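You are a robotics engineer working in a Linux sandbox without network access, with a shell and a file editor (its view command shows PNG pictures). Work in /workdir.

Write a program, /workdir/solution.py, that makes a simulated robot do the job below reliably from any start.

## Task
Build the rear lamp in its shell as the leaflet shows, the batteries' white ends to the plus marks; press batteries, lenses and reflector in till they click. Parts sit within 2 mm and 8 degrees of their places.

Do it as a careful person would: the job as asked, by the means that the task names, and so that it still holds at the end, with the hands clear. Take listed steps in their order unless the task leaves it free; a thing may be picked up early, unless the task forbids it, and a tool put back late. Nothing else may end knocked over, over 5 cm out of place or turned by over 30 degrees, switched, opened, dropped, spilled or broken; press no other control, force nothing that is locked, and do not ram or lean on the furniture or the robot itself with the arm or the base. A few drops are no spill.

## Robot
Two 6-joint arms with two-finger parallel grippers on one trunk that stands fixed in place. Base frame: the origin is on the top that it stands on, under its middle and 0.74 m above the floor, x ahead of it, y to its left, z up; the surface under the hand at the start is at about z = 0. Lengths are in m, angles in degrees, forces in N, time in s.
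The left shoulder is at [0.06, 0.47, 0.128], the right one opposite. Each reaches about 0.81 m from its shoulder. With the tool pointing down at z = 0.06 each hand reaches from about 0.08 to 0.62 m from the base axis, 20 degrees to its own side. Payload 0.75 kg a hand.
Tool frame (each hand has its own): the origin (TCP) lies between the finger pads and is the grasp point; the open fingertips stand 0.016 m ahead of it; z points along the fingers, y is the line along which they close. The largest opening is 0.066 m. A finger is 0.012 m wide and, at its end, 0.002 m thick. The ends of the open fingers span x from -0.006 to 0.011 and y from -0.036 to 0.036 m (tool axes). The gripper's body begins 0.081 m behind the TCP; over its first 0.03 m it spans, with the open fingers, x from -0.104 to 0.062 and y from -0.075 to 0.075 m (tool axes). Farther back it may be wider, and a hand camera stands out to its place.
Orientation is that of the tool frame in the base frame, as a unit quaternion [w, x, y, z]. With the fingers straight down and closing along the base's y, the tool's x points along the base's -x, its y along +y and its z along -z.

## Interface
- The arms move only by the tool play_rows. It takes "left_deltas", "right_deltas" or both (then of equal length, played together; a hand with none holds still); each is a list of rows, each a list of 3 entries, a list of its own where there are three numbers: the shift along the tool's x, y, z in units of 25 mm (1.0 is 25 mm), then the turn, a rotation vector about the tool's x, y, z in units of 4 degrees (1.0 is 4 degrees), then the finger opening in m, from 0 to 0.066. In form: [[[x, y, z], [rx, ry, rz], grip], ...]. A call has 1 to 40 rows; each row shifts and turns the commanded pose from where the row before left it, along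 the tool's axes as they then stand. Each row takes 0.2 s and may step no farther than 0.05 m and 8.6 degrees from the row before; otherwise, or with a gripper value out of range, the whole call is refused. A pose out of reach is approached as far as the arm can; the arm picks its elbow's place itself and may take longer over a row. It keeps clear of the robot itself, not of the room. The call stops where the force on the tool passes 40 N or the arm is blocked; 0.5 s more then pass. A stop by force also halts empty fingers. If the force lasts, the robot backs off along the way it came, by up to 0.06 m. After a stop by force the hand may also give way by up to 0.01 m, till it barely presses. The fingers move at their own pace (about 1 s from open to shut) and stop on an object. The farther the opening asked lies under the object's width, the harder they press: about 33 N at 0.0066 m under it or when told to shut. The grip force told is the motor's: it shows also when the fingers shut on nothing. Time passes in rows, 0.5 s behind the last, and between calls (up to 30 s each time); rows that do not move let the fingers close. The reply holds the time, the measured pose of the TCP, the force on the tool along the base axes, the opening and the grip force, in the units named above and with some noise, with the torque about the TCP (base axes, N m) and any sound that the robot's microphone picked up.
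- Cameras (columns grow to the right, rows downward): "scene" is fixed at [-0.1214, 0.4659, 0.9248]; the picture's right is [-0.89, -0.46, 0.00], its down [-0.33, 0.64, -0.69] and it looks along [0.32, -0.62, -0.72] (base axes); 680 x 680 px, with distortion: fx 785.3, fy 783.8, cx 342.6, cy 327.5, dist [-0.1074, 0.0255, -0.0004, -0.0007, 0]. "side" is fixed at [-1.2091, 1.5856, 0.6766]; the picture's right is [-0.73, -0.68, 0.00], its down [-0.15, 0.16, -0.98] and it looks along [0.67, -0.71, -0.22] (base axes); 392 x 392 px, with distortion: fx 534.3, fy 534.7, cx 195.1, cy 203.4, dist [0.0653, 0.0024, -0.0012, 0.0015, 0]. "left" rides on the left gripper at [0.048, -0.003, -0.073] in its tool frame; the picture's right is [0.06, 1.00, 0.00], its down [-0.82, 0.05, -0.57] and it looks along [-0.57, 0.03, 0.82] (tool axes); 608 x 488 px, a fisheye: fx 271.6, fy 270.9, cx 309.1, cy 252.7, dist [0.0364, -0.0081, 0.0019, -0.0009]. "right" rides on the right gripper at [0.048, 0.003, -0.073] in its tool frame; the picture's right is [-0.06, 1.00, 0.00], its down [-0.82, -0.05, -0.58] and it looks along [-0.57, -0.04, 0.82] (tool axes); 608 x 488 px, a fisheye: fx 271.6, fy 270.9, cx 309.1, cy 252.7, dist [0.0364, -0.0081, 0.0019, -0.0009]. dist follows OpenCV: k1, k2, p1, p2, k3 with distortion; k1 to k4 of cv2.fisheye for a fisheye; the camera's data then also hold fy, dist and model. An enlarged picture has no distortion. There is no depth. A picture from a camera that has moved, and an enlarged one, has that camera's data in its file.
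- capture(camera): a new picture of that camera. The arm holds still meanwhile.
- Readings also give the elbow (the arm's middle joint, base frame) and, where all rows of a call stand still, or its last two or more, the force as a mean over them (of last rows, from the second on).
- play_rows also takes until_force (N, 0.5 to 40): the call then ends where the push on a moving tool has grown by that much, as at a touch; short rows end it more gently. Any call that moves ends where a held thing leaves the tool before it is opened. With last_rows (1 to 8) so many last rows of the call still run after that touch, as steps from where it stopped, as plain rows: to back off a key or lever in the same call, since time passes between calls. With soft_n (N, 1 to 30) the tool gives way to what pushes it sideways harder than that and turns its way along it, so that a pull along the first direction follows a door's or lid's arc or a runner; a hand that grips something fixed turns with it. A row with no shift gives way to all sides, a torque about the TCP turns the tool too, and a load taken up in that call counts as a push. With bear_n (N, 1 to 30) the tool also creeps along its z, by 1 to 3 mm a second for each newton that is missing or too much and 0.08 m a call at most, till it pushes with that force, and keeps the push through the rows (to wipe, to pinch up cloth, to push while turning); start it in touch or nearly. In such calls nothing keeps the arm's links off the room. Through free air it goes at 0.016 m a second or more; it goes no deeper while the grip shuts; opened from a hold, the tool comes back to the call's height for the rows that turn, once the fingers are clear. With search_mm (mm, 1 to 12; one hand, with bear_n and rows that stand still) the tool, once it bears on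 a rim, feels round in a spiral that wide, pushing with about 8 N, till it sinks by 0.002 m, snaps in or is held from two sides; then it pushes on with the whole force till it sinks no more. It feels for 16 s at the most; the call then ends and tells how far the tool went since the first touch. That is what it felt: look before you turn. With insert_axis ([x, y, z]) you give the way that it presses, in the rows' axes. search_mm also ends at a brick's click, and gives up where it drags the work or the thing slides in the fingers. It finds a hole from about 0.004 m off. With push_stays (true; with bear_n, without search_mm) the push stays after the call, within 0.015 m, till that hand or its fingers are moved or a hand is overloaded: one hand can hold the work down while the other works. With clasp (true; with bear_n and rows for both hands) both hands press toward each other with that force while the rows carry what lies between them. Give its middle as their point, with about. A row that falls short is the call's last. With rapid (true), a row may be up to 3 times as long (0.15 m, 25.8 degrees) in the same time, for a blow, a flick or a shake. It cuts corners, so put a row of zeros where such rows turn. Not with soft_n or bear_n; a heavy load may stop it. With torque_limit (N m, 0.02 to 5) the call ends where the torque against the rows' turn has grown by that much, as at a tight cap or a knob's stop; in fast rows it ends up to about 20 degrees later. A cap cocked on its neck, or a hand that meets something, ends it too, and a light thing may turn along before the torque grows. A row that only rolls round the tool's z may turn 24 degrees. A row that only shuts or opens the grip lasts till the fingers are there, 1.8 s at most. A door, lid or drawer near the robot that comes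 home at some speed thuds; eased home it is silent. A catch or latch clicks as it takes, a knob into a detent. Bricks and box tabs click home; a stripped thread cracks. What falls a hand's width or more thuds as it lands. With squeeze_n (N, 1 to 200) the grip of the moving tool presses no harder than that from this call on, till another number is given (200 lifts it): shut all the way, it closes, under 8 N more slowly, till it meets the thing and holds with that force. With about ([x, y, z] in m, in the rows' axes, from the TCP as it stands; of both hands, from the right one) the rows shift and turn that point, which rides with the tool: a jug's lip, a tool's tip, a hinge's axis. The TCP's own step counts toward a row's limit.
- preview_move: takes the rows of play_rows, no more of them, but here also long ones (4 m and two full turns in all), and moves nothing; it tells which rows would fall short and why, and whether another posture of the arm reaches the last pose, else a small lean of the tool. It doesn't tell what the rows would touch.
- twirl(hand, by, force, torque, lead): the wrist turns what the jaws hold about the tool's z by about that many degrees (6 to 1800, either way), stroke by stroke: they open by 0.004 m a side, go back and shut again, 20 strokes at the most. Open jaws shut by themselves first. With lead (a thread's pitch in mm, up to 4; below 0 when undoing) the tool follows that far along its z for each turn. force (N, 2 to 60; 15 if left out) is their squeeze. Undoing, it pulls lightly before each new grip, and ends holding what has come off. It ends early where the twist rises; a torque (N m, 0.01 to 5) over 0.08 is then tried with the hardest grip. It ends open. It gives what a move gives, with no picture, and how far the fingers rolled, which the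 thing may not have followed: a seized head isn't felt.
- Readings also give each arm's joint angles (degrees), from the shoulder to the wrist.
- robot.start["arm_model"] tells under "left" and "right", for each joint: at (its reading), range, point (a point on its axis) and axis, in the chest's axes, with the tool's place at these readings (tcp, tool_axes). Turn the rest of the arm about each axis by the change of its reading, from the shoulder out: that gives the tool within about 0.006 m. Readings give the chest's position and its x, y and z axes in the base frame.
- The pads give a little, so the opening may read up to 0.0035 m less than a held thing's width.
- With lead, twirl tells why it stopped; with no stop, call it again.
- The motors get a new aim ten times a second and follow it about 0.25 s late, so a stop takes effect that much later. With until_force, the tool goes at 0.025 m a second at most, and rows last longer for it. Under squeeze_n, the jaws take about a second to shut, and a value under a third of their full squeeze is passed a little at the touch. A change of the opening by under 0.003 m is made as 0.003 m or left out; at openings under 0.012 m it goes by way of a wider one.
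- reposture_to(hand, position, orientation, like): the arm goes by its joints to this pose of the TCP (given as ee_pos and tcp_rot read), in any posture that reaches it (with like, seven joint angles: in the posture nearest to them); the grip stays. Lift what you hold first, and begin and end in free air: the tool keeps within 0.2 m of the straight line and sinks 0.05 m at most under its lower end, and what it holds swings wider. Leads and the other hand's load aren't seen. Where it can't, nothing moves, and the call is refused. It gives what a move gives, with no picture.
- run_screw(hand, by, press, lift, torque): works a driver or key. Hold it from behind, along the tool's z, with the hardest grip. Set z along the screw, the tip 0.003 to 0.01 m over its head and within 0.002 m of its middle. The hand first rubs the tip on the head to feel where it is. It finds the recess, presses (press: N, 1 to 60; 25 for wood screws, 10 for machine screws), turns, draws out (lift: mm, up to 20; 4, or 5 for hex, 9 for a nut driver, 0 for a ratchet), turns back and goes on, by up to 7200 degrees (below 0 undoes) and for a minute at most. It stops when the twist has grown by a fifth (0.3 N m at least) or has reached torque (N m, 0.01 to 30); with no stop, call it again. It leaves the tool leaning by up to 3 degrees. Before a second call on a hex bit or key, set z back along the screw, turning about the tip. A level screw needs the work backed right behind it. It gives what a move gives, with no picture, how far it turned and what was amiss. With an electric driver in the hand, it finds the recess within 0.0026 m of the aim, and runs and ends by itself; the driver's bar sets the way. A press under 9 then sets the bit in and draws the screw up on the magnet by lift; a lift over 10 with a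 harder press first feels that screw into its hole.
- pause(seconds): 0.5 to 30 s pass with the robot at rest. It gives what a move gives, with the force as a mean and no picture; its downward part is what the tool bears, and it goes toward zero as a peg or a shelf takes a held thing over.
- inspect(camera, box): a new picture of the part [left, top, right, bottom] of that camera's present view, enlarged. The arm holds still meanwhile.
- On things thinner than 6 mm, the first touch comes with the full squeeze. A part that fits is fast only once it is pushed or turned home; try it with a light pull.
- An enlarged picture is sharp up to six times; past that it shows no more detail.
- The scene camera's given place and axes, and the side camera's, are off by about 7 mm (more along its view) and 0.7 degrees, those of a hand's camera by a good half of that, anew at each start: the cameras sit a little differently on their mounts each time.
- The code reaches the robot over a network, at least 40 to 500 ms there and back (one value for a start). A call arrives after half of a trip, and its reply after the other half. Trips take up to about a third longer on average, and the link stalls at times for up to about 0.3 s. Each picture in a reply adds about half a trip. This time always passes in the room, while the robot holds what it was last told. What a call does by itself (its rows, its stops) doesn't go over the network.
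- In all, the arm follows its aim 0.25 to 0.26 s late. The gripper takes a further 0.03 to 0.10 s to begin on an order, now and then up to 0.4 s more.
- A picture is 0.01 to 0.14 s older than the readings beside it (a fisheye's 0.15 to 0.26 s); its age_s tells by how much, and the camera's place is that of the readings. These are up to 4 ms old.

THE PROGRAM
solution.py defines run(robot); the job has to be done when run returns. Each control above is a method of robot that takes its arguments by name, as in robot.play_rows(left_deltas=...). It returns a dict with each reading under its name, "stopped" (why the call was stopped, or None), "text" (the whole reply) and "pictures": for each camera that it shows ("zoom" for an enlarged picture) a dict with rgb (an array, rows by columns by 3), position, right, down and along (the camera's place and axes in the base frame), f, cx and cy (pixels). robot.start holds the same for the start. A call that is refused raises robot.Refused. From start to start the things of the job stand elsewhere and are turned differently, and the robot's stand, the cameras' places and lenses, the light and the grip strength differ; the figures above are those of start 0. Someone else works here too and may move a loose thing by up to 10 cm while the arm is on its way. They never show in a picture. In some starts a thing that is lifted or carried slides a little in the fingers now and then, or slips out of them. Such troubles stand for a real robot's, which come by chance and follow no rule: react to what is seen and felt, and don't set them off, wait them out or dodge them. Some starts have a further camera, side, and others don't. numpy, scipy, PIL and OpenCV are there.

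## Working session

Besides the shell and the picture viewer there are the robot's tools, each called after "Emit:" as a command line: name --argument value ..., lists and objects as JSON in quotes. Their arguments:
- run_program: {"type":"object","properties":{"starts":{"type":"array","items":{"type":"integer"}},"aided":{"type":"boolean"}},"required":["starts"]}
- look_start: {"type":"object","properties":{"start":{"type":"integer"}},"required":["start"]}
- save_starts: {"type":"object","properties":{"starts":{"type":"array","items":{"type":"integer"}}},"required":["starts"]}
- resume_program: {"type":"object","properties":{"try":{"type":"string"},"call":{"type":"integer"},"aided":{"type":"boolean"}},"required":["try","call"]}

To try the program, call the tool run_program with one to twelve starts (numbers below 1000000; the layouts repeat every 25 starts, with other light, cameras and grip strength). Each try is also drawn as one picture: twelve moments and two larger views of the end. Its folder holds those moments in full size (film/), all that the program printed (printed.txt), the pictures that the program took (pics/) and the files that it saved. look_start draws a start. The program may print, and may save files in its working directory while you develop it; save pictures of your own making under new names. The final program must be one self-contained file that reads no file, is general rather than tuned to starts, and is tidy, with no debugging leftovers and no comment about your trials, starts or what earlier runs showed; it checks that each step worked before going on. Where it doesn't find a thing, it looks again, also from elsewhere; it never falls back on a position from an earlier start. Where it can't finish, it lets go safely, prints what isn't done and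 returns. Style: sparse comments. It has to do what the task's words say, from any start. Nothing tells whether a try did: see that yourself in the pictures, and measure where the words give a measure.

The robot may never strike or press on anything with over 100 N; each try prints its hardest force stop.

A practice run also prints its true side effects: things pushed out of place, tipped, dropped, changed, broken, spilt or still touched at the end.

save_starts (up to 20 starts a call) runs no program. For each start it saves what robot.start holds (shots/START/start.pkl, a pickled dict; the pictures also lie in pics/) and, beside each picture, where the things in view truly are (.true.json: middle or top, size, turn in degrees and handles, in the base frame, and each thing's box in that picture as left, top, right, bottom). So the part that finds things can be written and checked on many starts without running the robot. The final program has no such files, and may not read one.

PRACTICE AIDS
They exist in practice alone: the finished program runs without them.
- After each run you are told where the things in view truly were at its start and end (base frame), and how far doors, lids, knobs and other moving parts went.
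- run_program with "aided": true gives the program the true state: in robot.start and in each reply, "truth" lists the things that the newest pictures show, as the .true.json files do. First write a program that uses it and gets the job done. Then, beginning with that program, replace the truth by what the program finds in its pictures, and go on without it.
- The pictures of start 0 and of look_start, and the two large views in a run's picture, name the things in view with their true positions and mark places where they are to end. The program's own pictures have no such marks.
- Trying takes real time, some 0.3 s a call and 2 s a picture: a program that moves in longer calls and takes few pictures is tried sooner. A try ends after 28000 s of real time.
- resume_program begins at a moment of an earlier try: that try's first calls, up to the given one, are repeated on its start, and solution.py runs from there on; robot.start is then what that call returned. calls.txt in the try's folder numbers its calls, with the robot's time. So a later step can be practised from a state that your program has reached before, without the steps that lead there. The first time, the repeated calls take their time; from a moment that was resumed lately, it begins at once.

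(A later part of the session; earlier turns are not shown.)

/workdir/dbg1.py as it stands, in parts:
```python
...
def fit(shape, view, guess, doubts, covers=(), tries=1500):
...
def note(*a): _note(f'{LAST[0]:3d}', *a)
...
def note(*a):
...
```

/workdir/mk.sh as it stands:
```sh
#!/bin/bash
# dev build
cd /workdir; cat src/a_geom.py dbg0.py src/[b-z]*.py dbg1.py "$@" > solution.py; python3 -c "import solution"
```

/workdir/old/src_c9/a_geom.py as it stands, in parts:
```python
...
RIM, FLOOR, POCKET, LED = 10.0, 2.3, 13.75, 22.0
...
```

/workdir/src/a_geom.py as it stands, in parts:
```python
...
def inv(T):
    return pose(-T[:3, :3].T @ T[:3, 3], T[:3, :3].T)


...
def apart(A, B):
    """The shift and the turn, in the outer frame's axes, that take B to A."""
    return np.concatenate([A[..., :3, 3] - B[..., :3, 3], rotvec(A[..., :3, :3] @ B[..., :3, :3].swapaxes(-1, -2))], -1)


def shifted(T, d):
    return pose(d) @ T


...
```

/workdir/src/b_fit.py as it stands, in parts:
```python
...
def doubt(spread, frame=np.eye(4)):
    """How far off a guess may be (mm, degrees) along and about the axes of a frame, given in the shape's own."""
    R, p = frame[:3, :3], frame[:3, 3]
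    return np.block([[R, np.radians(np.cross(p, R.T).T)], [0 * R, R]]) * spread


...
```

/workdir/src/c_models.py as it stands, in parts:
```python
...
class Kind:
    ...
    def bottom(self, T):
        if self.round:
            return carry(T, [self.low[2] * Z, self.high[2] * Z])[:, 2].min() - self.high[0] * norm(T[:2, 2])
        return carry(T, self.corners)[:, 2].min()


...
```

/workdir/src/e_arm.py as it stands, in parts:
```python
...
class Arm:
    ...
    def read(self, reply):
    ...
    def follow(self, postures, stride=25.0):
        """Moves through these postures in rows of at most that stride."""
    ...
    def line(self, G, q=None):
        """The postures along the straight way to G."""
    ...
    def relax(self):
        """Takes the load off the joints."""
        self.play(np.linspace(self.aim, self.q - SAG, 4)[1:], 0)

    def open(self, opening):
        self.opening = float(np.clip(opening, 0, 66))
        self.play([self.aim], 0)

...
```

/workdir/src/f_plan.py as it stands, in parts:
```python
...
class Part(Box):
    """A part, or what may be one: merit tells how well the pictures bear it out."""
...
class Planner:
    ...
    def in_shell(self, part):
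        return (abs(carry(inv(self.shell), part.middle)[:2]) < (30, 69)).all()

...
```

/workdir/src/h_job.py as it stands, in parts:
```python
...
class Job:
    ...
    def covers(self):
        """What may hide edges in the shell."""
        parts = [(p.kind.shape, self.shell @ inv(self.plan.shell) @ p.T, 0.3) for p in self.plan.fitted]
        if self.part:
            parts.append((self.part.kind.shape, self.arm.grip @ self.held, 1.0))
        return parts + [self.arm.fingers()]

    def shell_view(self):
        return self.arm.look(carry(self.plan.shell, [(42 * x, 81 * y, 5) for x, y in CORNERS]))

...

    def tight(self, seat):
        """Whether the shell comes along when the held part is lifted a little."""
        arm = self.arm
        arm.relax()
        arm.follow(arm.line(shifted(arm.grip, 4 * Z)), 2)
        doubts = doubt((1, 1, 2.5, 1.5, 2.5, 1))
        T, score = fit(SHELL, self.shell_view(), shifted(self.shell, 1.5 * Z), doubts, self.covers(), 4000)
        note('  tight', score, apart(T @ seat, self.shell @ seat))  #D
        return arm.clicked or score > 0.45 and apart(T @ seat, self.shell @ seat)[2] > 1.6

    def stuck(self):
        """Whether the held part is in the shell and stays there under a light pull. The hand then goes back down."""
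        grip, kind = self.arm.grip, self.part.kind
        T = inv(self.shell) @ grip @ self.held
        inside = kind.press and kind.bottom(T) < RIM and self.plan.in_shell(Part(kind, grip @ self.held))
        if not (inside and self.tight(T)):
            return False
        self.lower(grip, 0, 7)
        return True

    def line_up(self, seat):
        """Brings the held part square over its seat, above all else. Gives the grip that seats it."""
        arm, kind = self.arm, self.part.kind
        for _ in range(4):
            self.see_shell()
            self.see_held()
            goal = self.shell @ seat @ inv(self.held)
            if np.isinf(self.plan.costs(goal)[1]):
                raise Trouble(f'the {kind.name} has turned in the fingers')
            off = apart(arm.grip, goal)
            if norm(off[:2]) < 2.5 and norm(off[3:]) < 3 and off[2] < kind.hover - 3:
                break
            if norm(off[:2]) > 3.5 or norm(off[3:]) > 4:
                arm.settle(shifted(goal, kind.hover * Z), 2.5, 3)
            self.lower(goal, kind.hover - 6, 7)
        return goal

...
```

```bash
cd /workdir && python3 - <<'E'
def sub(f, a, b):
    s = open(f).read(); assert s.count(a) == 1, (f, a, s.count(a)); open(f, 'w').write(s.replace(a, b))
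f = 'src/h_job.py'
s = open(f).read()
a = s.index('    def tight(self, seat):'); b = s.index('    def line_up(self, seat):')
s = s[:a] + '''    def tight(self, seat):
        """Whether the shell comes along when the held part is lifted a little. If so, both are set down again."""
        arm, grip = self.arm, self.arm.grip
        arm.relax()
        arm.follow(arm.line(shifted(arm.grip, 4 * Z)), 2)
        doubts = doubt((1, 1, 2.5, 1.5, 2.5, 1))
        T, score = fit(SHELL, self.shell_view(), shifted(self.shell, 1.5 * Z), doubts, self.covers(), 4000)
        note('  tight', score, apart(T @ seat, self.shell @ seat))  #D
        fast = arm.clicked or score > 0.45 and apart(T @ seat, self.shell @ seat)[2] > 1.6
        if fast:
            arm.follow(arm.line(shifted(grip, 0.5 * Z)), 2)
        return fast

    def stuck(self):
        """Whether the held part sits in the shell and stays there under a light pull."""
        part = Part(self.part.kind, self.arm.grip @ self.held)
        T = inv(self.shell) @ part.T
        return bool(part.kind.press) and part.kind.bottom(T) < RIM and self.plan.in_shell(part) and self.tight(T)

''' + s[b:]
open(f, 'w').write(s)
E
cat > x12.py <<'E'

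_call = Arm.call
DEAF = [False]
def call(self, control, **arguments):
    r = _call(self, control, **arguments)
    if DEAF[0] and self.clicked:
        note('  DEAF'); self.clicked = False
    return r
Arm.call = call
_bring = Job.bring
def bring(self, step, part):
    DEAF[0] = step in [self.steps[k] for k in (5, 6, 7, 8)]
    _bring(self, step, part)
Job.bring = bring
E
./mk.sh x12.py; cat lg.py
```

```text
import sys,re,glob,numpy as np
for run in sys.argv[1:]:
  for f in sorted(glob.glob(f'runs/{run}*/log.txt')):
    L=open(f).read().split('\n'); print('==',f.split('/')[1])
    def sc(key): return [float(l.split(key)[1].split()[0]) for l in L if f'  {key} ' in l]
    line=''
    for l in L:
        t=l[4:]
        if 'REPLY' in t and re.fullmatch(r"\s*REPLY \['stops so far[^']*'\] None",t): continue
        if ' cost ' in t: line+=f"\n {l[:3]} {t.split('[')[0].strip()} c{t.split('cost ')[1].split()[0]} t{t.split('tilt ')[1][:2]}"
        elif 'TROUBLE' in t: line+=f' !!{l[:3]} {t[8:]}!!'
        elif 'REPLY' in t: line+=' snap' if 'snap' in t else ' <'+t.strip()[6:110]+'>'
        elif t.startswith('  engaged'): line+=' e%.1f'%max(map(float,re.findall(r'-?[\d.]+',t.split(']')[0])))
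        elif t.startswith('  tight'): line+=' TIGHT '+t.split('tight')[1].strip()[:28]
        elif t.startswith('  restage'): line+=' restage '+' '.join(t.split()[1:3])
        elif t.startswith('  width'): line+=' w'+t.split()[1][:4]
        elif t.startswith('  over'): line+=' o'+t.split()[1][1:]
        elif t.startswith('  ways'): line+=' ?' if '(' in t else ' x'
        elif t.startswith('  preview'): line+=' pv'+('!' if 'would fall' in t else '')
        elif t.startswith("END") or "ODD" in t: line+=" "+t.strip()
        elif t.startswith("  shell"): line+="."
    print(line.replace('\n',' |'))
    print('   shell',np.percentile(sc('shell'),[0,10,50]).round(2),'fitted',np.percentile(sc('fitted') or [0],[0,10,50]).round(2),'held',np.percentile(sc('held') or [0],[0,10,50]).round(2),'fingers',[l.split()[2] for l in L if 'fingers 0' in l], 'low',sum('   low' in l for l in L))
```

Emit:
run_program --starts '[20,43]' --aided true

```text
start 20: the program ran to its end; ended at 1888 s after 1074 calls; force stops 6, the hardest at 44 N; side effects: none; picture: runs/039_start20/film.png
truly, at the start (base frame, m): circuit board middle [0.169, -0.211, 0.006], turned -83.0 degrees; mirror cup middle [0.252, -0.276, 0.009], turned 45.0 degrees; mirror cup middle [0.406, -0.25, 0.009], turned -71.0 degrees; lamp button middle [0.264, -0.074, 0.01], turned -161.0 degrees; battery middle [0.218, -0.355, 0.014], turned -90.0 degrees; side lens middle [0.407, -0.187, 0.007], turned -48.0 degrees; battery middle [0.332, -0.348, 0.009], turned -67.0 degrees; side lens middle [0.437, -0.405, 0.007], turned -78.0 degrees; lamp lens middle [0.421, -0.085, 0.015], turned -68.0 degrees; reflector middle [0.296, -0.427, 0.014], turned -21.0 degrees; new jockey wheel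 middle [0.238, 0.355, 0.015], turned -90.0 degrees; cage plate middle [0.44, 0.222, 0.014], turned -90.0 degrees; new jockey wheel middle [0.238, 0.27, 0.015], turned -90.0 degrees; leaflet middle [0.629, 0.25, 0.133], turned -90.0 degrees; thumb nut middle [0.277, 0.188, 0.013], turned -90.0 degrees; sixteen-tooth cog middle [0.168, 0.71, 0.021], turned -90.0 degrees
truly, at the end (base frame, m): circuit board middle [0.344, -0.209, 0.018], turned -90.0 degrees; mirror cup middle [0.344, -0.231, 0.019], turned -91.0 degrees; mirror cup middle [0.344, -0.187, 0.019], turned -175.0 degrees; lamp button middle [0.344, -0.209, 0.027], turned -177.0 degrees; battery middle [0.317, -0.185, 0.016], turned -90.0 degrees; side lens middle [0.407, -0.187, 0.007], turned -48.0 degrees; battery middle [0.317, -0.234, 0.016], turned -90.0 degrees; side lens middle [0.331, -0.271, 0.018], turned -90.0 degrees; lamp lens middle [0.344, -0.209, 0.018], turned -90.0 degrees; reflector middle [0.317, -0.209, 0.018], turned -90.0 degrees; lamp shell middle [0.331, -0.209, 0.012], turned -90.0 degrees; new jockey wheel middle [0.238, 0.355, 0.015], turned -90.0 degrees; leaflet middle [0.613, -0.231, 0.133], turned -87.0 degrees; cage plate middle [0.44, 0.222, 0.014], turned -90.0 degrees; new jockey wheel middle [0.238, 0.27, 0.015], turned -90.0 degrees; scrap tray middle [0.295, 0.082, 0.011], turned -90.0 degrees
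Trying again: the arm stopped: stopped in row 6 (right hand): the force on the tool passed its limit at 43 N (the readings are from after the stop); the commanded pose is now the measured one.
Trying again: the arm stopped: stopped in row 5 (right hand): the force on the tool passed its limit at 40 N (the readings are from after the stop); the commanded pose is now the measured one.
Trying again: the arm stopped: stopped in row 5 (right hand): the force on the tool passed its limit at 44 N (the readings are from after the stop); the commanded pose is now the measured one.
Trying again: the arm stopped: stopped in row 5 (right hand): the force on the tool passed its limit at 44 N (the readings are from after the stop); the commanded pose is now the measured one.
Trying again: the arm stopped: stopped in row 6 (right hand): the force on the tool passed its limit at 40 N (the readings are from after the stop); the commanded pose is now the measured one.
Trying again: the arm stopped: stopped in row 6 (right hand): the force on the tool passed its limit at 40 N (the readings are from after the stop); the commanded pose is now the measured one.
Stopped: the side lens cannot be fitted. Not fitted: side lens, side lens.

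start 43: the program ran to its end; ended at 2125 s after 1000 calls; force stops 1, the hardest at 40 N; side effects: none; picture: runs/039_start43/film.png
truly, at the start (base frame, m): circuit board middle [0.139, -0.1, 0.006], turned 89.0 degrees; mirror cup middle [0.258, -0.171, 0.009], turned -149.0 degrees; mirror cup middle [0.317, -0.051, 0.009], turned 143.0 degrees; lamp button middle [0.402, -0.449, 0.006], turned 168.0 degrees; battery middle [0.235, -0.373, 0.009], turned -91.0 degrees; side lens middle [0.102, -0.296, 0.003], turned 164.0 degrees; battery middle [0.337, -0.347, 0.009], turned -104.0 degrees; side lens middle [0.259, -0.292, 0.007], turned 77.0 degrees; lamp lens middle [0.436, -0.044, 0.015], turned 77.0 degrees; reflector middle [0.458, -0.338, 0.015], turned -81.0 degrees; scrap tray middle [0.295, 0.082, 0.011], turned -90.0 degrees; thumb nut middle [0.277, 0.188, 0.013], turned -90.0 degrees; thumb nut middle [0.222, 0.188, 0.013], turned -90.0 degrees; worn jockey wheel middle [0.47, 0.053, 0.003], turned -90.0 degrees; lamp shell middle [0.33, -0.21, 0.012], turned -90.0 degrees; worn jockey wheel middle [0.47, 0.115, 0.003], turned -90.0 degrees
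truly, at the end (base frame, m): circuit board middle [0.346, -0.208, 0.023], turned -92.0 degrees; mirror cup middle [0.345, -0.23, 0.022], turned 0.0 degrees; mirror cup middle [0.346, -0.186, 0.024], turned -25.0 degrees; lamp button middle [0.346, -0.209, 0.031], turned -151.0 degrees; battery middle [0.32, -0.182, 0.021], turned -92.0 degrees; side lens middle [0.102, -0.296, 0.003], turned 164.0 degrees; battery middle [0.318, -0.231, 0.018], turned -92.0 degrees; side lens middle [0.259, -0.292, 0.007], turned 77.0 degrees; lamp lens middle [0.346, -0.208, 0.023], turned -92.0 degrees; reflector middle [0.318, -0.207, 0.022], turned -92.0 degrees; lamp shell middle [0.332, -0.207, 0.016], turned -92.0 degrees; new jockey wheel middle [0.238, 0.355, 0.015], turned -90.0 degrees; new jockey wheel middle [0.238, 0.27, 0.015], turned -90.0 degrees; leaflet middle [0.599, -0.299, 0.133], turned -91.0 degrees; thumb nut middle [0.277, 0.188, 0.013], turned -90.0 degrees; scrap tray middle [0.295, 0.082, 0.011], turned -90.0 degrees
Trying again: the arm stopped: stopped in row 6 (right hand): the force on the tool passed its limit at 40 N (the readings are from after the stop); the commanded pose is now the measured one.
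Trying again: something is in the way of the fingers.
Trying again: something is in the way of the fingers.
Trying again: something is in the way of the fingers.
Trying again: something is in the way of the fingers.
Trying again: something is in the way of the fingers.
Trying again: something is in the way of the fingers.
Trying again: something is in the way of the fingers.
Trying again: something is in the way of the fingers.
Stopped: the reflector cannot be fitted. Not fitted: reflector, side lens, side lens.
```

```bash
cd /workdir && python3 lg.py 039 | sed 's/ pv!//g; s/ pv//g' | cut -c1-5000; grep -n "tight\|DEAF\|TROUBLE\|HEARD" runs/039_start20/log.txt | cut -c1-150 | head -80
```

```text
== 039_start20
........ ? |  19 circuit board c0.08 t0. o.78 w10.8.. e0.2. ? |  28 mirror cup c0.06 t0. o.81 w14.3.. e0.0.. ? |  39 mirror cup c0.01 t0. o.80 w14.1.. e0.1.. ? |  50 button c0.00 t0. o.81 w10.1.. e0.1.. ? |  61 battery c0.02 t2. o.55 w9.00.. e2.2 snap ? |  69 battery c1.34 t15 o.63 w9.00.. e2.8 snap....... !! 89 battery did not seat!! |  89 battery c0.02 t1. restage 0.01 0.01. o.80 w9.00 TIGHT 0.79 [ 0.43 -0.14  3.67  0.0 ? |  93 lamp lens c0.05 t0. o.73 w23.1. e0.8 snap... !!101 lamp lens did not seat!! | 101 lamp lens c0.03 t0. restage 0.02 0.01. o.69 w23.1 TIGHT 0.75 [ 0.2  -0.04  4.94 -0.1 ? | 105 reflector c0.97 t10 o.68 w23.1.. e0.8. snap. <['stopped in row 6 (right hand): the force on the tool passed its limit at 43 N (the readings are from a> !!114 the arm stopped: stopped in row 6 (right hand): the force on the tool passed its limit at 43 N (the readings are from after the stop); the commanded pose is now the measured one!!... !!117 reflector did not seat!! | 117 reflector c10.00 t0. restage 9.99 0.01. o.74 w23.1 TIGHT 0.74 [ 0.04  0.08  3.21 -0.3 ? |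 121 side lens cinf t89 restage 0.17 5.01 o.73 w38.3 ? | 125 side lens c5.63 t47 o.82 w38.3.. e0.5. snap. <['stopped in row 5 (right hand): the force on the tool passed its limit at 40 N (the readings are from a> !!136 the arm stopped: stopped in row 5 (right hand): the force on the tool passed its limit at 40 N (the readings are from after the stop); the commanded pose is now the measured one!!... !!142 side lens did not seat!! | 142 side lens c3.22 t14 restage 5.27 5.01.. o.62 w38.3 <['heard: pop'] None> TIGHT 0.64 [-0.09 -0.35 -0.04  0.7 ? ? | 149 side lens c5.10 t45 o.68 w38.3.. e0.4. snap.. !!162 side lens did not seat!! | 162 side lens c3.30 t14 restage 5.35 5.01.. o.62 w38.3 <['heard: pop'] None> TIGHT 0.66 [-0.11 -0.13 -0.03  0.7 ? ? | 169 side lens c5.12 t45 o.72 w38.3.. e0.5. snap. <['stopped in row 5 (right hand): the force on the tool passed its limit at 44 N (the readings are from a> !!180 the arm stopped: stopped in row 5 (right hand): the force on the tool passed its limit at 44 N (the readings are from after the stop); the commanded pose is now the measured one!!.. <['stopped in row 5 (right hand): the force on the tool passed its limit at 44 N (the readings are from a> !!184 the arm stopped: stopped in row 5 (right hand): the force on the tool passed its limit at 44 N (the readings are from after the stop); the commanded pose is now the measured one!!. <['stopped in row 6 (right hand): the force on the tool passed its limit at 40 N (the readings are from a> !!186 the arm stopped: stopped in row 6 (right hand): the force on the tool passed its limit at 40 N (the readings are from after the stop); the commanded pose is now the measured one!!.. <['stopped in row 6 (right hand): the force on the tool passed its limit at 40 N (the readings are from a> !!190 the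 arm stopped: stopped in row 6 (right hand): the force on the tool passed its limit at 40 N (the readings are from after the stop); the commanded pose is now the measured one!! END 1885.20.
   shell [0.45 0.57 0.72] fitted [0.67 0.69 0.74] held [0.61 0.67 0.76] fingers ['0.93'] low 522
== 039_start43
........ ? |  19 circuit board c3.49 t1. o.78 w10.7.. e0.1. ? |  28 mirror cup c0.01 t0. o.80 w14.3.. e0.1.. ? |  39 mirror cup c0.04 t0. o.72 w14.0.. e0.1.. ? |  50 button c0.00 t0. o.80 w10.0.. e0.1.. ? |  61 battery c0.02 t1. o.68 w9.00.. e1.1 snap ? |  69 battery c4.86 t5. o.71 w9.00.. e0.1..... snap.. !! 89 battery did not seat!! |  89 battery c0.03 t1. restage 0.02 0.02. o.81 w9.00 TIGHT 0.77 [ 0.5  -1.01  3.3  -0.0 ? |  93 lamp lens c0.60 t6. o.72 w23.0.. e0.7 snap... !!103 lamp lens did not seat!! | 103 lamp lens c0.10 t0. restage 0.09 0.02. o.73 w23.0 TIGHT 0.73 [-0.57 -0.82  3.96 -0.2 ? | 107 reflector c0.76 t4. o.71 w23.0.. e1.3. snap. <['stopped in row 6 (right hand): the force on the tool passed its limit at 40 N (the readings are from a> !!116 the arm stopped: stopped in row 6 (right hand): the force on the tool passed its limit at 40 N (the readings are from after the stop); the commanded pose is now the measured one!!... !!119 reflector did not seat!! | 119 reflector c9.53 t0. restage 9.52 0.02.. o.74 !!121 something is in the way of the fingers!! ? ? ? ? ? ? ? ? ? ? x x x ? ? ? ? x ? | 165 reflector c23.52 t3. restage 23.50 0.02. o.66 !!167 something is in the way of the fingers!! x ? ? ? ? ? ? ? ? | 190 reflector c57.93 t18 restage 21.74 0.02. o.73 !!192 something is in the way of the fingers!! ? | 193 reflector c27.06 t22 restage 7.16 0.02. o.64 !!195 something is in the way of the fingers!! ? | 196 reflector c37.76 t15 restage 26.25 0.02. o.59 !!198 something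 is in the way of the fingers!! x x ? ? ? ? ? ? | 222 reflector c15.96 t20 restage 15.95 0.02.. o.67 !!224 something is in the way of the fingers!! ? | 225 reflector c29.51 t2. restage 9.95 0.02.. o.62 !!227 something is in the way of the fingers!! ? | 228 reflector c59.29 t19 restage 33.42 0.02.. o.64 !!230 something is in the way of the fingers!! END 2121.70..
   shell [0.23 0.46 0.74] fitted [0.6  0.65 0.72] held [0.57 0.64 0.72] fingers ['0.94'] low 283
266: 69   DEAF
311: 76   DEAF
372: 89 TROUBLE battery did not seat
382: 92   tight 0.79 [ 0.43 -0.14  3.67  0.04  4.37 -0.01]
423: 98   DEAF
467:101 TROUBLE lamp lens did not seat
477:104   tight 0.75 [ 0.2  -0.04  4.94 -0.19  0.23 -0.03]
532:113   DEAF
554:114 TROUBLE the arm stopped: stopped in row 6 (right hand): the force on the tool passed its limit at 43 N (the readings are from after the stop);
590:117 TROUBLE reflector did not seat
600:120   tight 0.74 [ 0.04  0.08  3.21 -0.38  0.62 -0.09]
675:134   DEAF
700:136 TROUBLE the arm stopped: stopped in row 5 (right hand): the force on the tool passed its limit at 40 N (the readings are from after the stop);
741:142 TROUBLE side lens did not seat
753:145   tight 0.64 [-0.09 -0.35 -0.04  0.72 -0.21 -0.05]
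824:158   DEAF
849:162 TROUBLE side lens did not seat
861:165   tight 0.66 [-0.11 -0.13 -0.03  0.7  -0.09 -0.03]
929:178   DEAF
954:180 TROUBLE the arm stopped: stopped in row 5 (right hand): the force on the tool passed its limit at 44 N (the readings are from after the stop);
988:184 TROUBLE the arm stopped: stopped in row 5 (right hand): the force on the tool passed its limit at 44 N (the readings are from after the stop);
1006:186 TROUBLE the arm stopped: stopped in row 6 (right hand): the force on the tool passed its limit at 40 N (the readings are from after the stop)
1041:190 TROUBLE the arm stopped: stopped in row 6 (right hand): the force on the tool passed its limit at 40 N (the readings are from after the stop)
```

```bash
cd /workdir && ./mk.sh
```

```text
(no output)
```

Emit:
run_program --starts '[18,19,20,16,21]' --aided true

```text
start 18: the program ran to its end; ended at 1355 s after 749 calls; force stops 1, the hardest at 40 N; side effects: none; picture: runs/040_start18/film.png
truly, at the start (base frame, m): circuit board middle [0.139, -0.1, 0.006], turned 89.0 degrees; mirror cup middle [0.258, -0.171, 0.009], turned -149.0 degrees; mirror cup middle [0.317, -0.051, 0.009], turned 143.0 degrees; lamp button middle [0.402, -0.449, 0.006], turned 168.0 degrees; battery middle [0.235, -0.373, 0.009], turned -91.0 degrees; side lens middle [0.102, -0.296, 0.003], turned 164.0 degrees; battery middle [0.337, -0.347, 0.009], turned -104.0 degrees; side lens middle [0.259, -0.292, 0.007], turned 77.0 degrees; lamp lens middle [0.436, -0.044, 0.015], turned 77.0 degrees; reflector middle [0.458, -0.338, 0.015], turned -81.0 degrees; lamp shell middle [0.33, -0.21, 0.012], turned -90.0 degrees; new jockey wheel middle [0.238, 0.355, 0.015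], turned -90.0 degrees; leaflet middle [0.599, -0.299, 0.133], turned -91.0 degrees; cage plate middle [0.44, 0.222, 0.014], turned -90.0 degrees; new jockey wheel middle [0.238, 0.27, 0.015], turned -90.0 degrees; leaflet middle [0.629, 0.25, 0.133], turned -90.0 degrees
truly, at the end (base frame, m): circuit board middle [0.344, -0.209, 0.018], turned -90.0 degrees; mirror cup middle [0.344, -0.187, 0.019], turned -44.0 degrees; lamp button middle [0.345, -0.209, 0.027], turned 154.0 degrees; side lens middle [0.33, -0.271, 0.018], turned -90.0 degrees; battery middle [0.317, -0.234, 0.017], turned -89.0 degrees; side lens middle [0.331, -0.148, 0.018], turned 90.0 degrees; lamp lens middle [0.344, -0.21, 0.018], turned -90.0 degrees; reflector middle [0.317, -0.21, 0.018], turned -90.0 degrees; lamp shell middle [0.33, -0.21, 0.012], turned -90.0 degrees; leaflet middle [0.599, -0.299, 0.133], turned -91.0 degrees; scrap tray middle [0.295, 0.082, 0.011], turned -90.0 degrees; worn jockey wheel middle [0.47, 0.053, 0.003], turned -90.0 degrees; new jockey wheel middle [0.238, 0.355, 0.015], turned -90.0 degrees; cage plate middle [0.44, 0.222, 0.014], turned -90.0 degrees; new jockey wheel middle [0.238, 0.27, 0.015], turned -90.0 degrees; leaflet middle [0.629, 0.25, 0.133], turned -90.0 degrees
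Trying again: the circuit board has gone.
Trying again: the arm stopped: stopped in row 6 (right hand): the force on the tool passed its limit at 40 N (the readings are from after the stop); the commanded pose is now the measured one.
The rear lamp is built.

start 19: the program ran to its end; ended at 1213 s after 1543 calls; force stops 0; side effects: none; picture: runs/040_start19/film.png
truly, at the start (base frame, m): circuit board middle [0.277, -0.034, 0.015], turned -30.0 degrees; mirror cup middle [0.122, -0.072, 0.005], turned 94.0 degrees; mirror cup middle [0.297, -0.321, 0.009], turned -87.0 degrees; lamp button middle [0.409, -0.377, 0.01], turned -91.0 degrees; battery middle [0.218, -0.335, 0.014], turned -90.0 degrees; side lens middle [0.082, -0.232, 0.003], turned -77.0 degrees; battery middle [0.317, -0.37, 0.009], turned -105.0 degrees; side lens middle [0.406, -0.116, 0.007], turned 135.0 degrees; lamp lens middle [0.112, -0.164, 0.011], turned -167.0 degrees; reflector middle [0.114, -0.32, 0.011], turned 133.0 degrees; scrap tray middle [0.295, 0.082, 0.011], turned -90.0 degrees; thumb nut middle [0.277, 0.188, 0.013], turned -90.0 degrees; worn jockey wheel middle [0.47, 0.053, 0.003], turned -90.0 degrees; thumb nut middle [0.222, 0.188, 0.013], turned -90.0 degrees; lamp shell middle [0.33, -0.21, 0.012], turned -90.0 degrees; worn jockey wheel middle [0.47, 0.115, 0.003], turned -90.0 degrees
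truly, at the end (base frame, m): circuit board middle [0.344, -0.21, 0.018], turned -90.0 degrees; mirror cup middle [0.344, -0.232, 0.019], turned 154.0 degrees; mirror cup middle [0.344, -0.188, 0.019], turned -57.0 degrees; lamp button middle [0.344, -0.21, 0.027], turned 164.0 degrees; battery middle [0.317, -0.185, 0.016], turned -90.0 degrees; side lens middle [0.33, -0.148, 0.018], turned 90.0 degrees; battery middle [0.317, -0.234, 0.016], turned -90.0 degrees; side lens middle [0.33, -0.271, 0.018], turned -90.0 degrees; lamp lens middle [0.344, -0.21, 0.018], turned -90.0 degrees; reflector middle [0.317, -0.21, 0.018], turned -90.0 degrees; lamp shell middle [0.33, -0.21, 0.012], turned -90.0 degrees; new jockey wheel middle [0.238, 0.355, 0.015], turned -90.0 degrees; new jockey wheel middle [0.238, 0.27, 0.015], turned -90.0 degrees; leaflet middle [0.595, -0.307, 0.133], turned -94.0 degrees; thumb nut middle [0.277, 0.188, 0.013], turned -90.0 degrees; scrap tray middle [0.295, 0.082, 0.011], turned -90.0 degrees
The rear lamp is built.

start 20: the program ran to its end; ended at 914 s after 535 calls; force stops 0; side effects: none; picture: runs/040_start20/film.png
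truly, at the start (base frame, m): circuit board middle [0.169, -0.211, 0.006], turned -83.0 degrees; mirror cup middle [0.252, -0.276, 0.009], turned 45.0 degrees; mirror cup middle [0.406, -0.25, 0.009], turned -71.0 degrees; lamp button middle [0.264, -0.074, 0.01], turned -161.0 degrees; battery middle [0.218, -0.355, 0.014], turned -90.0 degrees; side lens middle [0.407, -0.187, 0.007], turned -48.0 degrees; battery middle [0.332, -0.348, 0.009], turned -67.0 degrees; side lens middle [0.437, -0.405, 0.007], turned -78.0 degrees; lamp lens middle [0.421, -0.085, 0.015], turned -68.0 degrees; reflector middle [0.296, -0.427, 0.014], turned -21.0 degrees; new jockey wheel middle [0.238, 0.355, 0.015], turned -90.0 degrees; cage plate middle [0.44, 0.222, 0.014], turned -90.0 degrees; new jockey wheel middle [0.238, 0.27, 0.015], turned -90.0 degrees; leaflet middle [0.629, 0.25, 0.133], turned -90.0 degrees; thumb nut middle [0.277, 0.188, 0.013], turned -90.0 degrees; sixteen-tooth cog middle [0.168, 0.71, 0.021], turned -90.0 degrees
truly, at the end (base frame, m): circuit board middle [0.344, -0.209, 0.018], turned -90.0 degrees; mirror cup middle [0.344, -0.231, 0.019], turned -44.0 degrees; mirror cup middle [0.345, -0.187, 0.019], turned 168.0 degrees; lamp button middle [0.344, -0.209, 0.027], turned 18.0 degrees; battery middle [0.317, -0.185, 0.016], turned -90.0 degrees; side lens middle [0.331, -0.148, 0.018], turned 90.0 degrees; battery middle [0.317, -0.234, 0.016], turned -90.0 degrees; side lens middle [0.331, -0.271, 0.018], turned -90.0 degrees; lamp lens middle [0.344, -0.209, 0.018], turned -90.0 degrees; reflector middle [0.317, -0.209, 0.018], turned -90.0 degrees; lamp shell middle [0.331, -0.209, 0.012], turned -90.0 degrees; new jockey wheel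 middle [0.238, 0.355, 0.015], turned -90.0 degrees; leaflet middle [0.613, -0.231, 0.133], turned -87.0 degrees; cage plate middle [0.44, 0.222, 0.014], turned -90.0 degrees; new jockey wheel middle [0.238, 0.27, 0.015], turned -90.0 degrees; scrap tray middle [0.295, 0.082, 0.011], turned -90.0 degrees
The rear lamp is built.

start 16: the program ran to its end; ended at 865 s after 526 calls; force stops 0; side effects: none; picture: runs/040_start16/film.png
truly, at the start (base frame, m): circuit board middle [0.069, -0.196, 0.006], turned -139.0 degrees; mirror cup middle [0.431, -0.029, 0.009], turned 103.0 degrees; mirror cup middle [0.258, -0.224, 0.009], turned 92.0 degrees; lamp button middle [0.322, -0.109, 0.01], turned -97.0 degrees; battery middle [0.297, -0.353, 0.009], turned -102.0 degrees; side lens middle [0.387, -0.097, 0.007], turned -44.0 degrees; battery middle [0.262, -0.355, 0.014], turned -90.0 degrees; side lens middle [0.358, -0.334, 0.007], turned 47.0 degrees; lamp lens middle [0.133, -0.047, 0.011], turned 3.0 degrees; reflector middle [0.388, -0.423, 0.014], turned -126.0 degrees; new jockey wheel middle [0.238, 0.355, 0.015], turned -90.0 degrees; lamp shell middle [0.33, -0.21, 0.012], turned -90.0 degrees; cage plate middle [0.44, 0.222, 0.014], turned -90.0 degrees; new jockey wheel middle [0.238, 0.27, 0.015], turned -90.0 degrees; leaflet middle [0.629, 0.25, 0.133], turned -90.0 degrees; leaflet middle [0.628, -0.237, 0.133], turned -91.0 degrees
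truly, at the end (base frame, m): circuit board middle [0.344, -0.209, 0.018], turned -90.0 degrees; mirror cup middle [0.345, -0.187, 0.019], turned 104.0 degrees; lamp button middle [0.344, -0.209, 0.027], turned 173.0 degrees; battery middle [0.317, -0.234, 0.016], turned -90.0 degrees; side lens middle [0.33, -0.148, 0.018], turned 90.0 degrees; side lens middle [0.33, -0.271, 0.018], turned -90.0 degrees; lamp lens middle [0.344, -0.21, 0.018], turned 90.0 degrees; reflector middle [0.317, -0.21, 0.018], turned 90.0 degrees; lamp shell middle [0.33, -0.21, 0.012], turned -90.0 degrees; leaflet middle [0.628, -0.237, 0.133], turned -91.0 degrees; scrap tray middle [0.295, 0.082, 0.011], turned -90.0 degrees; new jockey wheel middle [0.238, 0.355, 0.015], turned -90.0 degrees; worn jockey wheel middle [0.47, 0.053, 0.003], turned -90.0 degrees; cage plate middle [0.44, 0.222, 0.014], turned -90.0 degrees; new jockey wheel middle [0.238, 0.27, 0.015], turned -90.0 degrees; leaflet middle [0.629, 0.25, 0.133], turned -90.0 degrees
The rear lamp is built.

start 21: the program ran to its end; ended at 1025 s after 579 calls; force stops 0; side effects: none; picture: runs/040_start21/film.png
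truly, at the start (base frame, m): circuit board middle [0.189, -0.139, 0.016], turned -113.0 degrees; mirror cup middle [0.224, -0.272, 0.009], turned -11.0 degrees; mirror cup middle [0.109, -0.123, 0.005], turned 161.0 degrees; lamp button middle [0.356, -0.254, 0.01], turned -9.0 degrees; battery middle [0.18, -0.285, 0.009], turned -111.0 degrees; side lens middle [0.363, -0.217, 0.007], turned -92.0 degrees; battery middle [0.263, -0.397, 0.009], turned -71.0 degrees; side lens middle [0.37, -0.151, 0.007], turned 130.0 degrees; lamp lens middle [0.359, -0.071, 0.015], turned 26.0 degrees; reflector middle [0.339, -0.454, 0.015], turned 55.0 degrees; lamp shell middle [0.28, -0.26, 0.012], turned -90.0 degrees; leaflet middle [0.544, -0.281, 0.133], turned -90.0 degrees; new jockey wheel middle [0.188, 0.305, 0.015], turned -90.0 degrees; leaflet middle [0.579, 0.2, 0.133], turned -90.0 degrees; cage plate middle [0.39, 0.172, 0.014], turned -90.0 degrees; new jockey wheel middle [0.188, 0.22, 0.015], turned -90.0 degrees
truly, at the end (base frame, m): circuit board middle [0.294, -0.259, 0.018], turned -90.0 degrees; mirror cup middle [0.294, -0.281, 0.019], turned 130.0 degrees; lamp button middle [0.294, -0.259, 0.027], turned 171.0 degrees; battery middle [0.267, -0.235, 0.017], turned -90.0 degrees; side lens middle [0.281, -0.198, 0.018], turned 90.0 degrees; side lens middle [0.281, -0.321, 0.018], turned -90.0 degrees; lamp lens middle [0.294, -0.259, 0.018], turned 90.0 degrees; reflector middle [0.267, -0.259, 0.018], turned 90.0 degrees; lamp shell middle [0.281, -0.259, 0.012], turned -90.0 degrees; leaflet middle [0.544, -0.281, 0.133], turned -90.0 degrees; scrap tray middle [0.245, 0.032, 0.011], turned -90.0 degrees; new jockey wheel middle [0.188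, 0.305, 0.015], turned -90.0 degrees; worn jockey wheel middle [0.42, 0.003, 0.003], turned -90.0 degrees; leaflet middle [0.579, 0.2, 0.133], turned -90.0 degrees; cage plate middle [0.39, 0.172, 0.014], turned -90.0 degrees; new jockey wheel middle [0.188, 0.22, 0.015], turned -90.0 degrees
The rear lamp is built.
```

```bash
cd /workdir; python3 lg.py 040 | sed 's/ pv!//g; s/ pv//g' | cut -c1-3000; grep -n "HEARD" runs/040*/log.txt; awk '{print $NF}' runs/040_start19/calls.txt | sort | uniq -c
```

```text
== 040_start16
........ ? |  19 circuit board c0.25 t1. o.76 w10.9.. ODD [('boar', [12, 1, 21], 0)] e0.6 ODD []. ? |  28 mirror cup c0.00 t0. o.66 w14.3.. e0.1.. ? |  39 mirror cup c0.15 t4. o.80 w14.3.. e0.1.. ? |  50 button c0.00 t0. o.82 w10.5.. e0.1.. ? |  61 battery c0.09 t4. o.54 w9.00.. snap ? |  68 battery c0.52 t7. o.64 w9.00.. e0.3 snap.... ? |  83 lamp lens c0.05 t0. o.60 w22.9.. e1.1 snap ? ? |  92 reflector c0.29 t1. o.58 w22.9.. e0.7. snap. ? | 102 side lens c8.07 t42 restage 0.11 5.01 o.73 w38.1 ? ? ? | 108 side lens c5.24 t46 o.62 w38.1.. e0.7. snap. ? ? ? | 122 side lens c4.73 t43 o.62 w38.1.... e0.8. snap. END 862.40.
   shell [0.5  0.61 0.74] fitted [0.59 0.62 0.69] held [0.52 0.59 0.7 ] fingers ['0.92'] low 223
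== 040_start18
........ ? |  19 circuit board c0.15 t0. o.10 !! 20 the circuit board has gone!! x ? |  42 circuit board c0.64 t1. o.66 w10.8.. e1.0. ? |  51 mirror cup c0.02 t0. o.74 w13.5.. e0.1.. ? |  62 mirror cup c0.02 t0. o.68 w13.9.. e0.1.. ? |  73 button c0.01 t0. o.76 w10.4.... e0.1.. ? ? ? |  90 battery c0.03 t0. o.62 w9.10.. snap ? |  97 battery c4.76 t6. o.65 w9.10.... e1.8 <['stopped in row 6 (right hand): the force on the tool passed its limit at 40 N (the readings are from a> !!108 the arm stopped: stopped in row 6 (right hand): the force on the tool passed its limit at 40 N (the readings are from after the stop); the commanded pose is now the measured one!!.... ? | 117 battery c4.73 t7. o.66 w8.90.. e1.6..... snap. ? ? | 137 lamp lens c0.09 t5. o.46 w22.6.. e0.1 snap ? | 145 reflector c0.62 t4. o.66 w23.2.. e0.7.. snap. ? ? | 156 side lens cinf t89 restage 2.89 5.18 o.83 w20.9 ? ? ? | 162 side lens c5.20 t44 o.66 w38.2... e0.9. snap. ? ? | 175 side lens c10.52 t44 restage 0.16 4.91 o.71 w38.2 ? | 179 side lens c4.80 t43 o.66 w38.2... e1.0. snap. END 1351.90.
   shell [0.48 0.57 0.74] fitted [0.56 0.58 0.69] held [0.47 0.56 0.68] fingers ['0.88'] low 301
== 040_start19
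........ ? |  19 circuit board c0.55 t5. o.81 w10.8.. e0.2. ? |  28 mirror cup c0.00 t0. o.77 w14.0.. e0.2.. ? |  39 mirror cup c0.02 t0. o.80 w13.5.. e0.1.. ? |  50 button c0.00 t0. o.81 w10.0.. e0.1.. ? |  61 battery c0.03 t3. o.58 w9.20.. e1.8 snap ? ? |  70 battery c3.24 t18 o.55 w9.20.. e0.5..... snap. ? |  89 lamp lens c0.23 t1. o.64 w23.2.. e1.7 snap ? |  97 reflector cinf t17 restage 5.04 0.00 o.66 w23.0 ? | 101 reflector c0.06 t0. o.73 w23.0.. e1.0. snap. ? ? | 112 side lens cinf t89 restage 0.06 5.04 o.77 w38.1 ? | 116 side lens c4.93 t43 o.78 w38.1.. e0.5. snap. ? | 128 side lens c6.37 t44 restage 0.32 5.05 o.74 w38.1 ? ? ? ? | 135 side lens c5.04 t44 o.73 w38.1... e0.6. snap. END 1210.10.
   shell [0.54 0.63 0.78] fitted [0.6  0.66 0.72] held [0.57 0.62 0.68] fingers ['0.92'] low 266
== 040_start20
........ ? |  19 circuit board c0.09 t0. o.78 w10.8.. e0.4. ? |  28 mirror cup c0.06 t5. o.80 w14.3.. e0.1.. ? |  39 mirror cup c0.01 t0. o.81 w14.3.. e0.0.. ? |  50 button c0.00 t0. o.73 w10.6.. e0.1.. ? |  61 battery c0.02 t2. o.65 w9.00.. e1.6 snap ? |  69 battery c1.33 t15 o.62 w9.00.. e3.1 snap.... ? |  84 lamp lens c0.14 t1. o.74 w23.1.. e0.5 snap ? |  92 reflector c0.94 t10 o.66 w23.1.. e0.5. snap. ? ? | 103 side lens cinf t90 restage 0.17 5.01 o.74 w38.3 ? | 107 side lens c5.79 t48 o.83 w38.3.. e0.4. snap. ? ? | 120 side lens c5.83 t49 restage 0.02 5.18 o.73 w38.3 ? | 124 side lens c5.88 t48 o.83 w38.3.. e0.4. snap. END 911.10.
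   shell [0.56 0.64 0.75] fitted [0.59 0.68 0.72] held [0.55 0.66 0.73] fingers ['0.93'] low 219
== 040_start21
........ ? ? |  29 circuit board c0.08 t0. o.78 w10.8.. e0.3. ? |  38 mirror cup c0.02 t0. o.78 w14.4.. e0.0.. ? |  49 mirror cup c0.14 t4. o.79 w14.4.. e0.1.. ? |  60 button c0.00 t0. o.82 w10.3.. e0.1.. ? |  71 battery c1.61 t8. o.55 w9.10.. snap ? ? |  79 battery c0.52 t9. o.51 w9.10.. e2.7 snap.... ? |  94 lamp lens c0.05 t0. o.67 w23.0.. e0.5 snap ? ? | 103 reflector c0.14 t2. o.63 w23.0.. e6.8 TIGHT 0.72 [-0.09 -0.1   0.15 -0.3.. e0.3. snap. ? ? | 120 side lens cinf t89 restage 0.08 7.11 o.77 w38.2 ? ? | 125 side lens c7.04 t43 restage 0.08 7.11 o.71 w38.2.. TIGHT 0.71 [-0.68 -0.52  2.08 -0.6. snap. ? ? | 138 side lens c4.98 t46 o.72 w38.2.. e0.6. snap. END 1022.30.
   shell [0.61 0.65 0.74] fitted [0.63 0.65 0.73] held [0.48 0.61 0.7 ] fingers ['0.94'] low 253
    156 inspect
    454 play_rows
    933 preview_move
```

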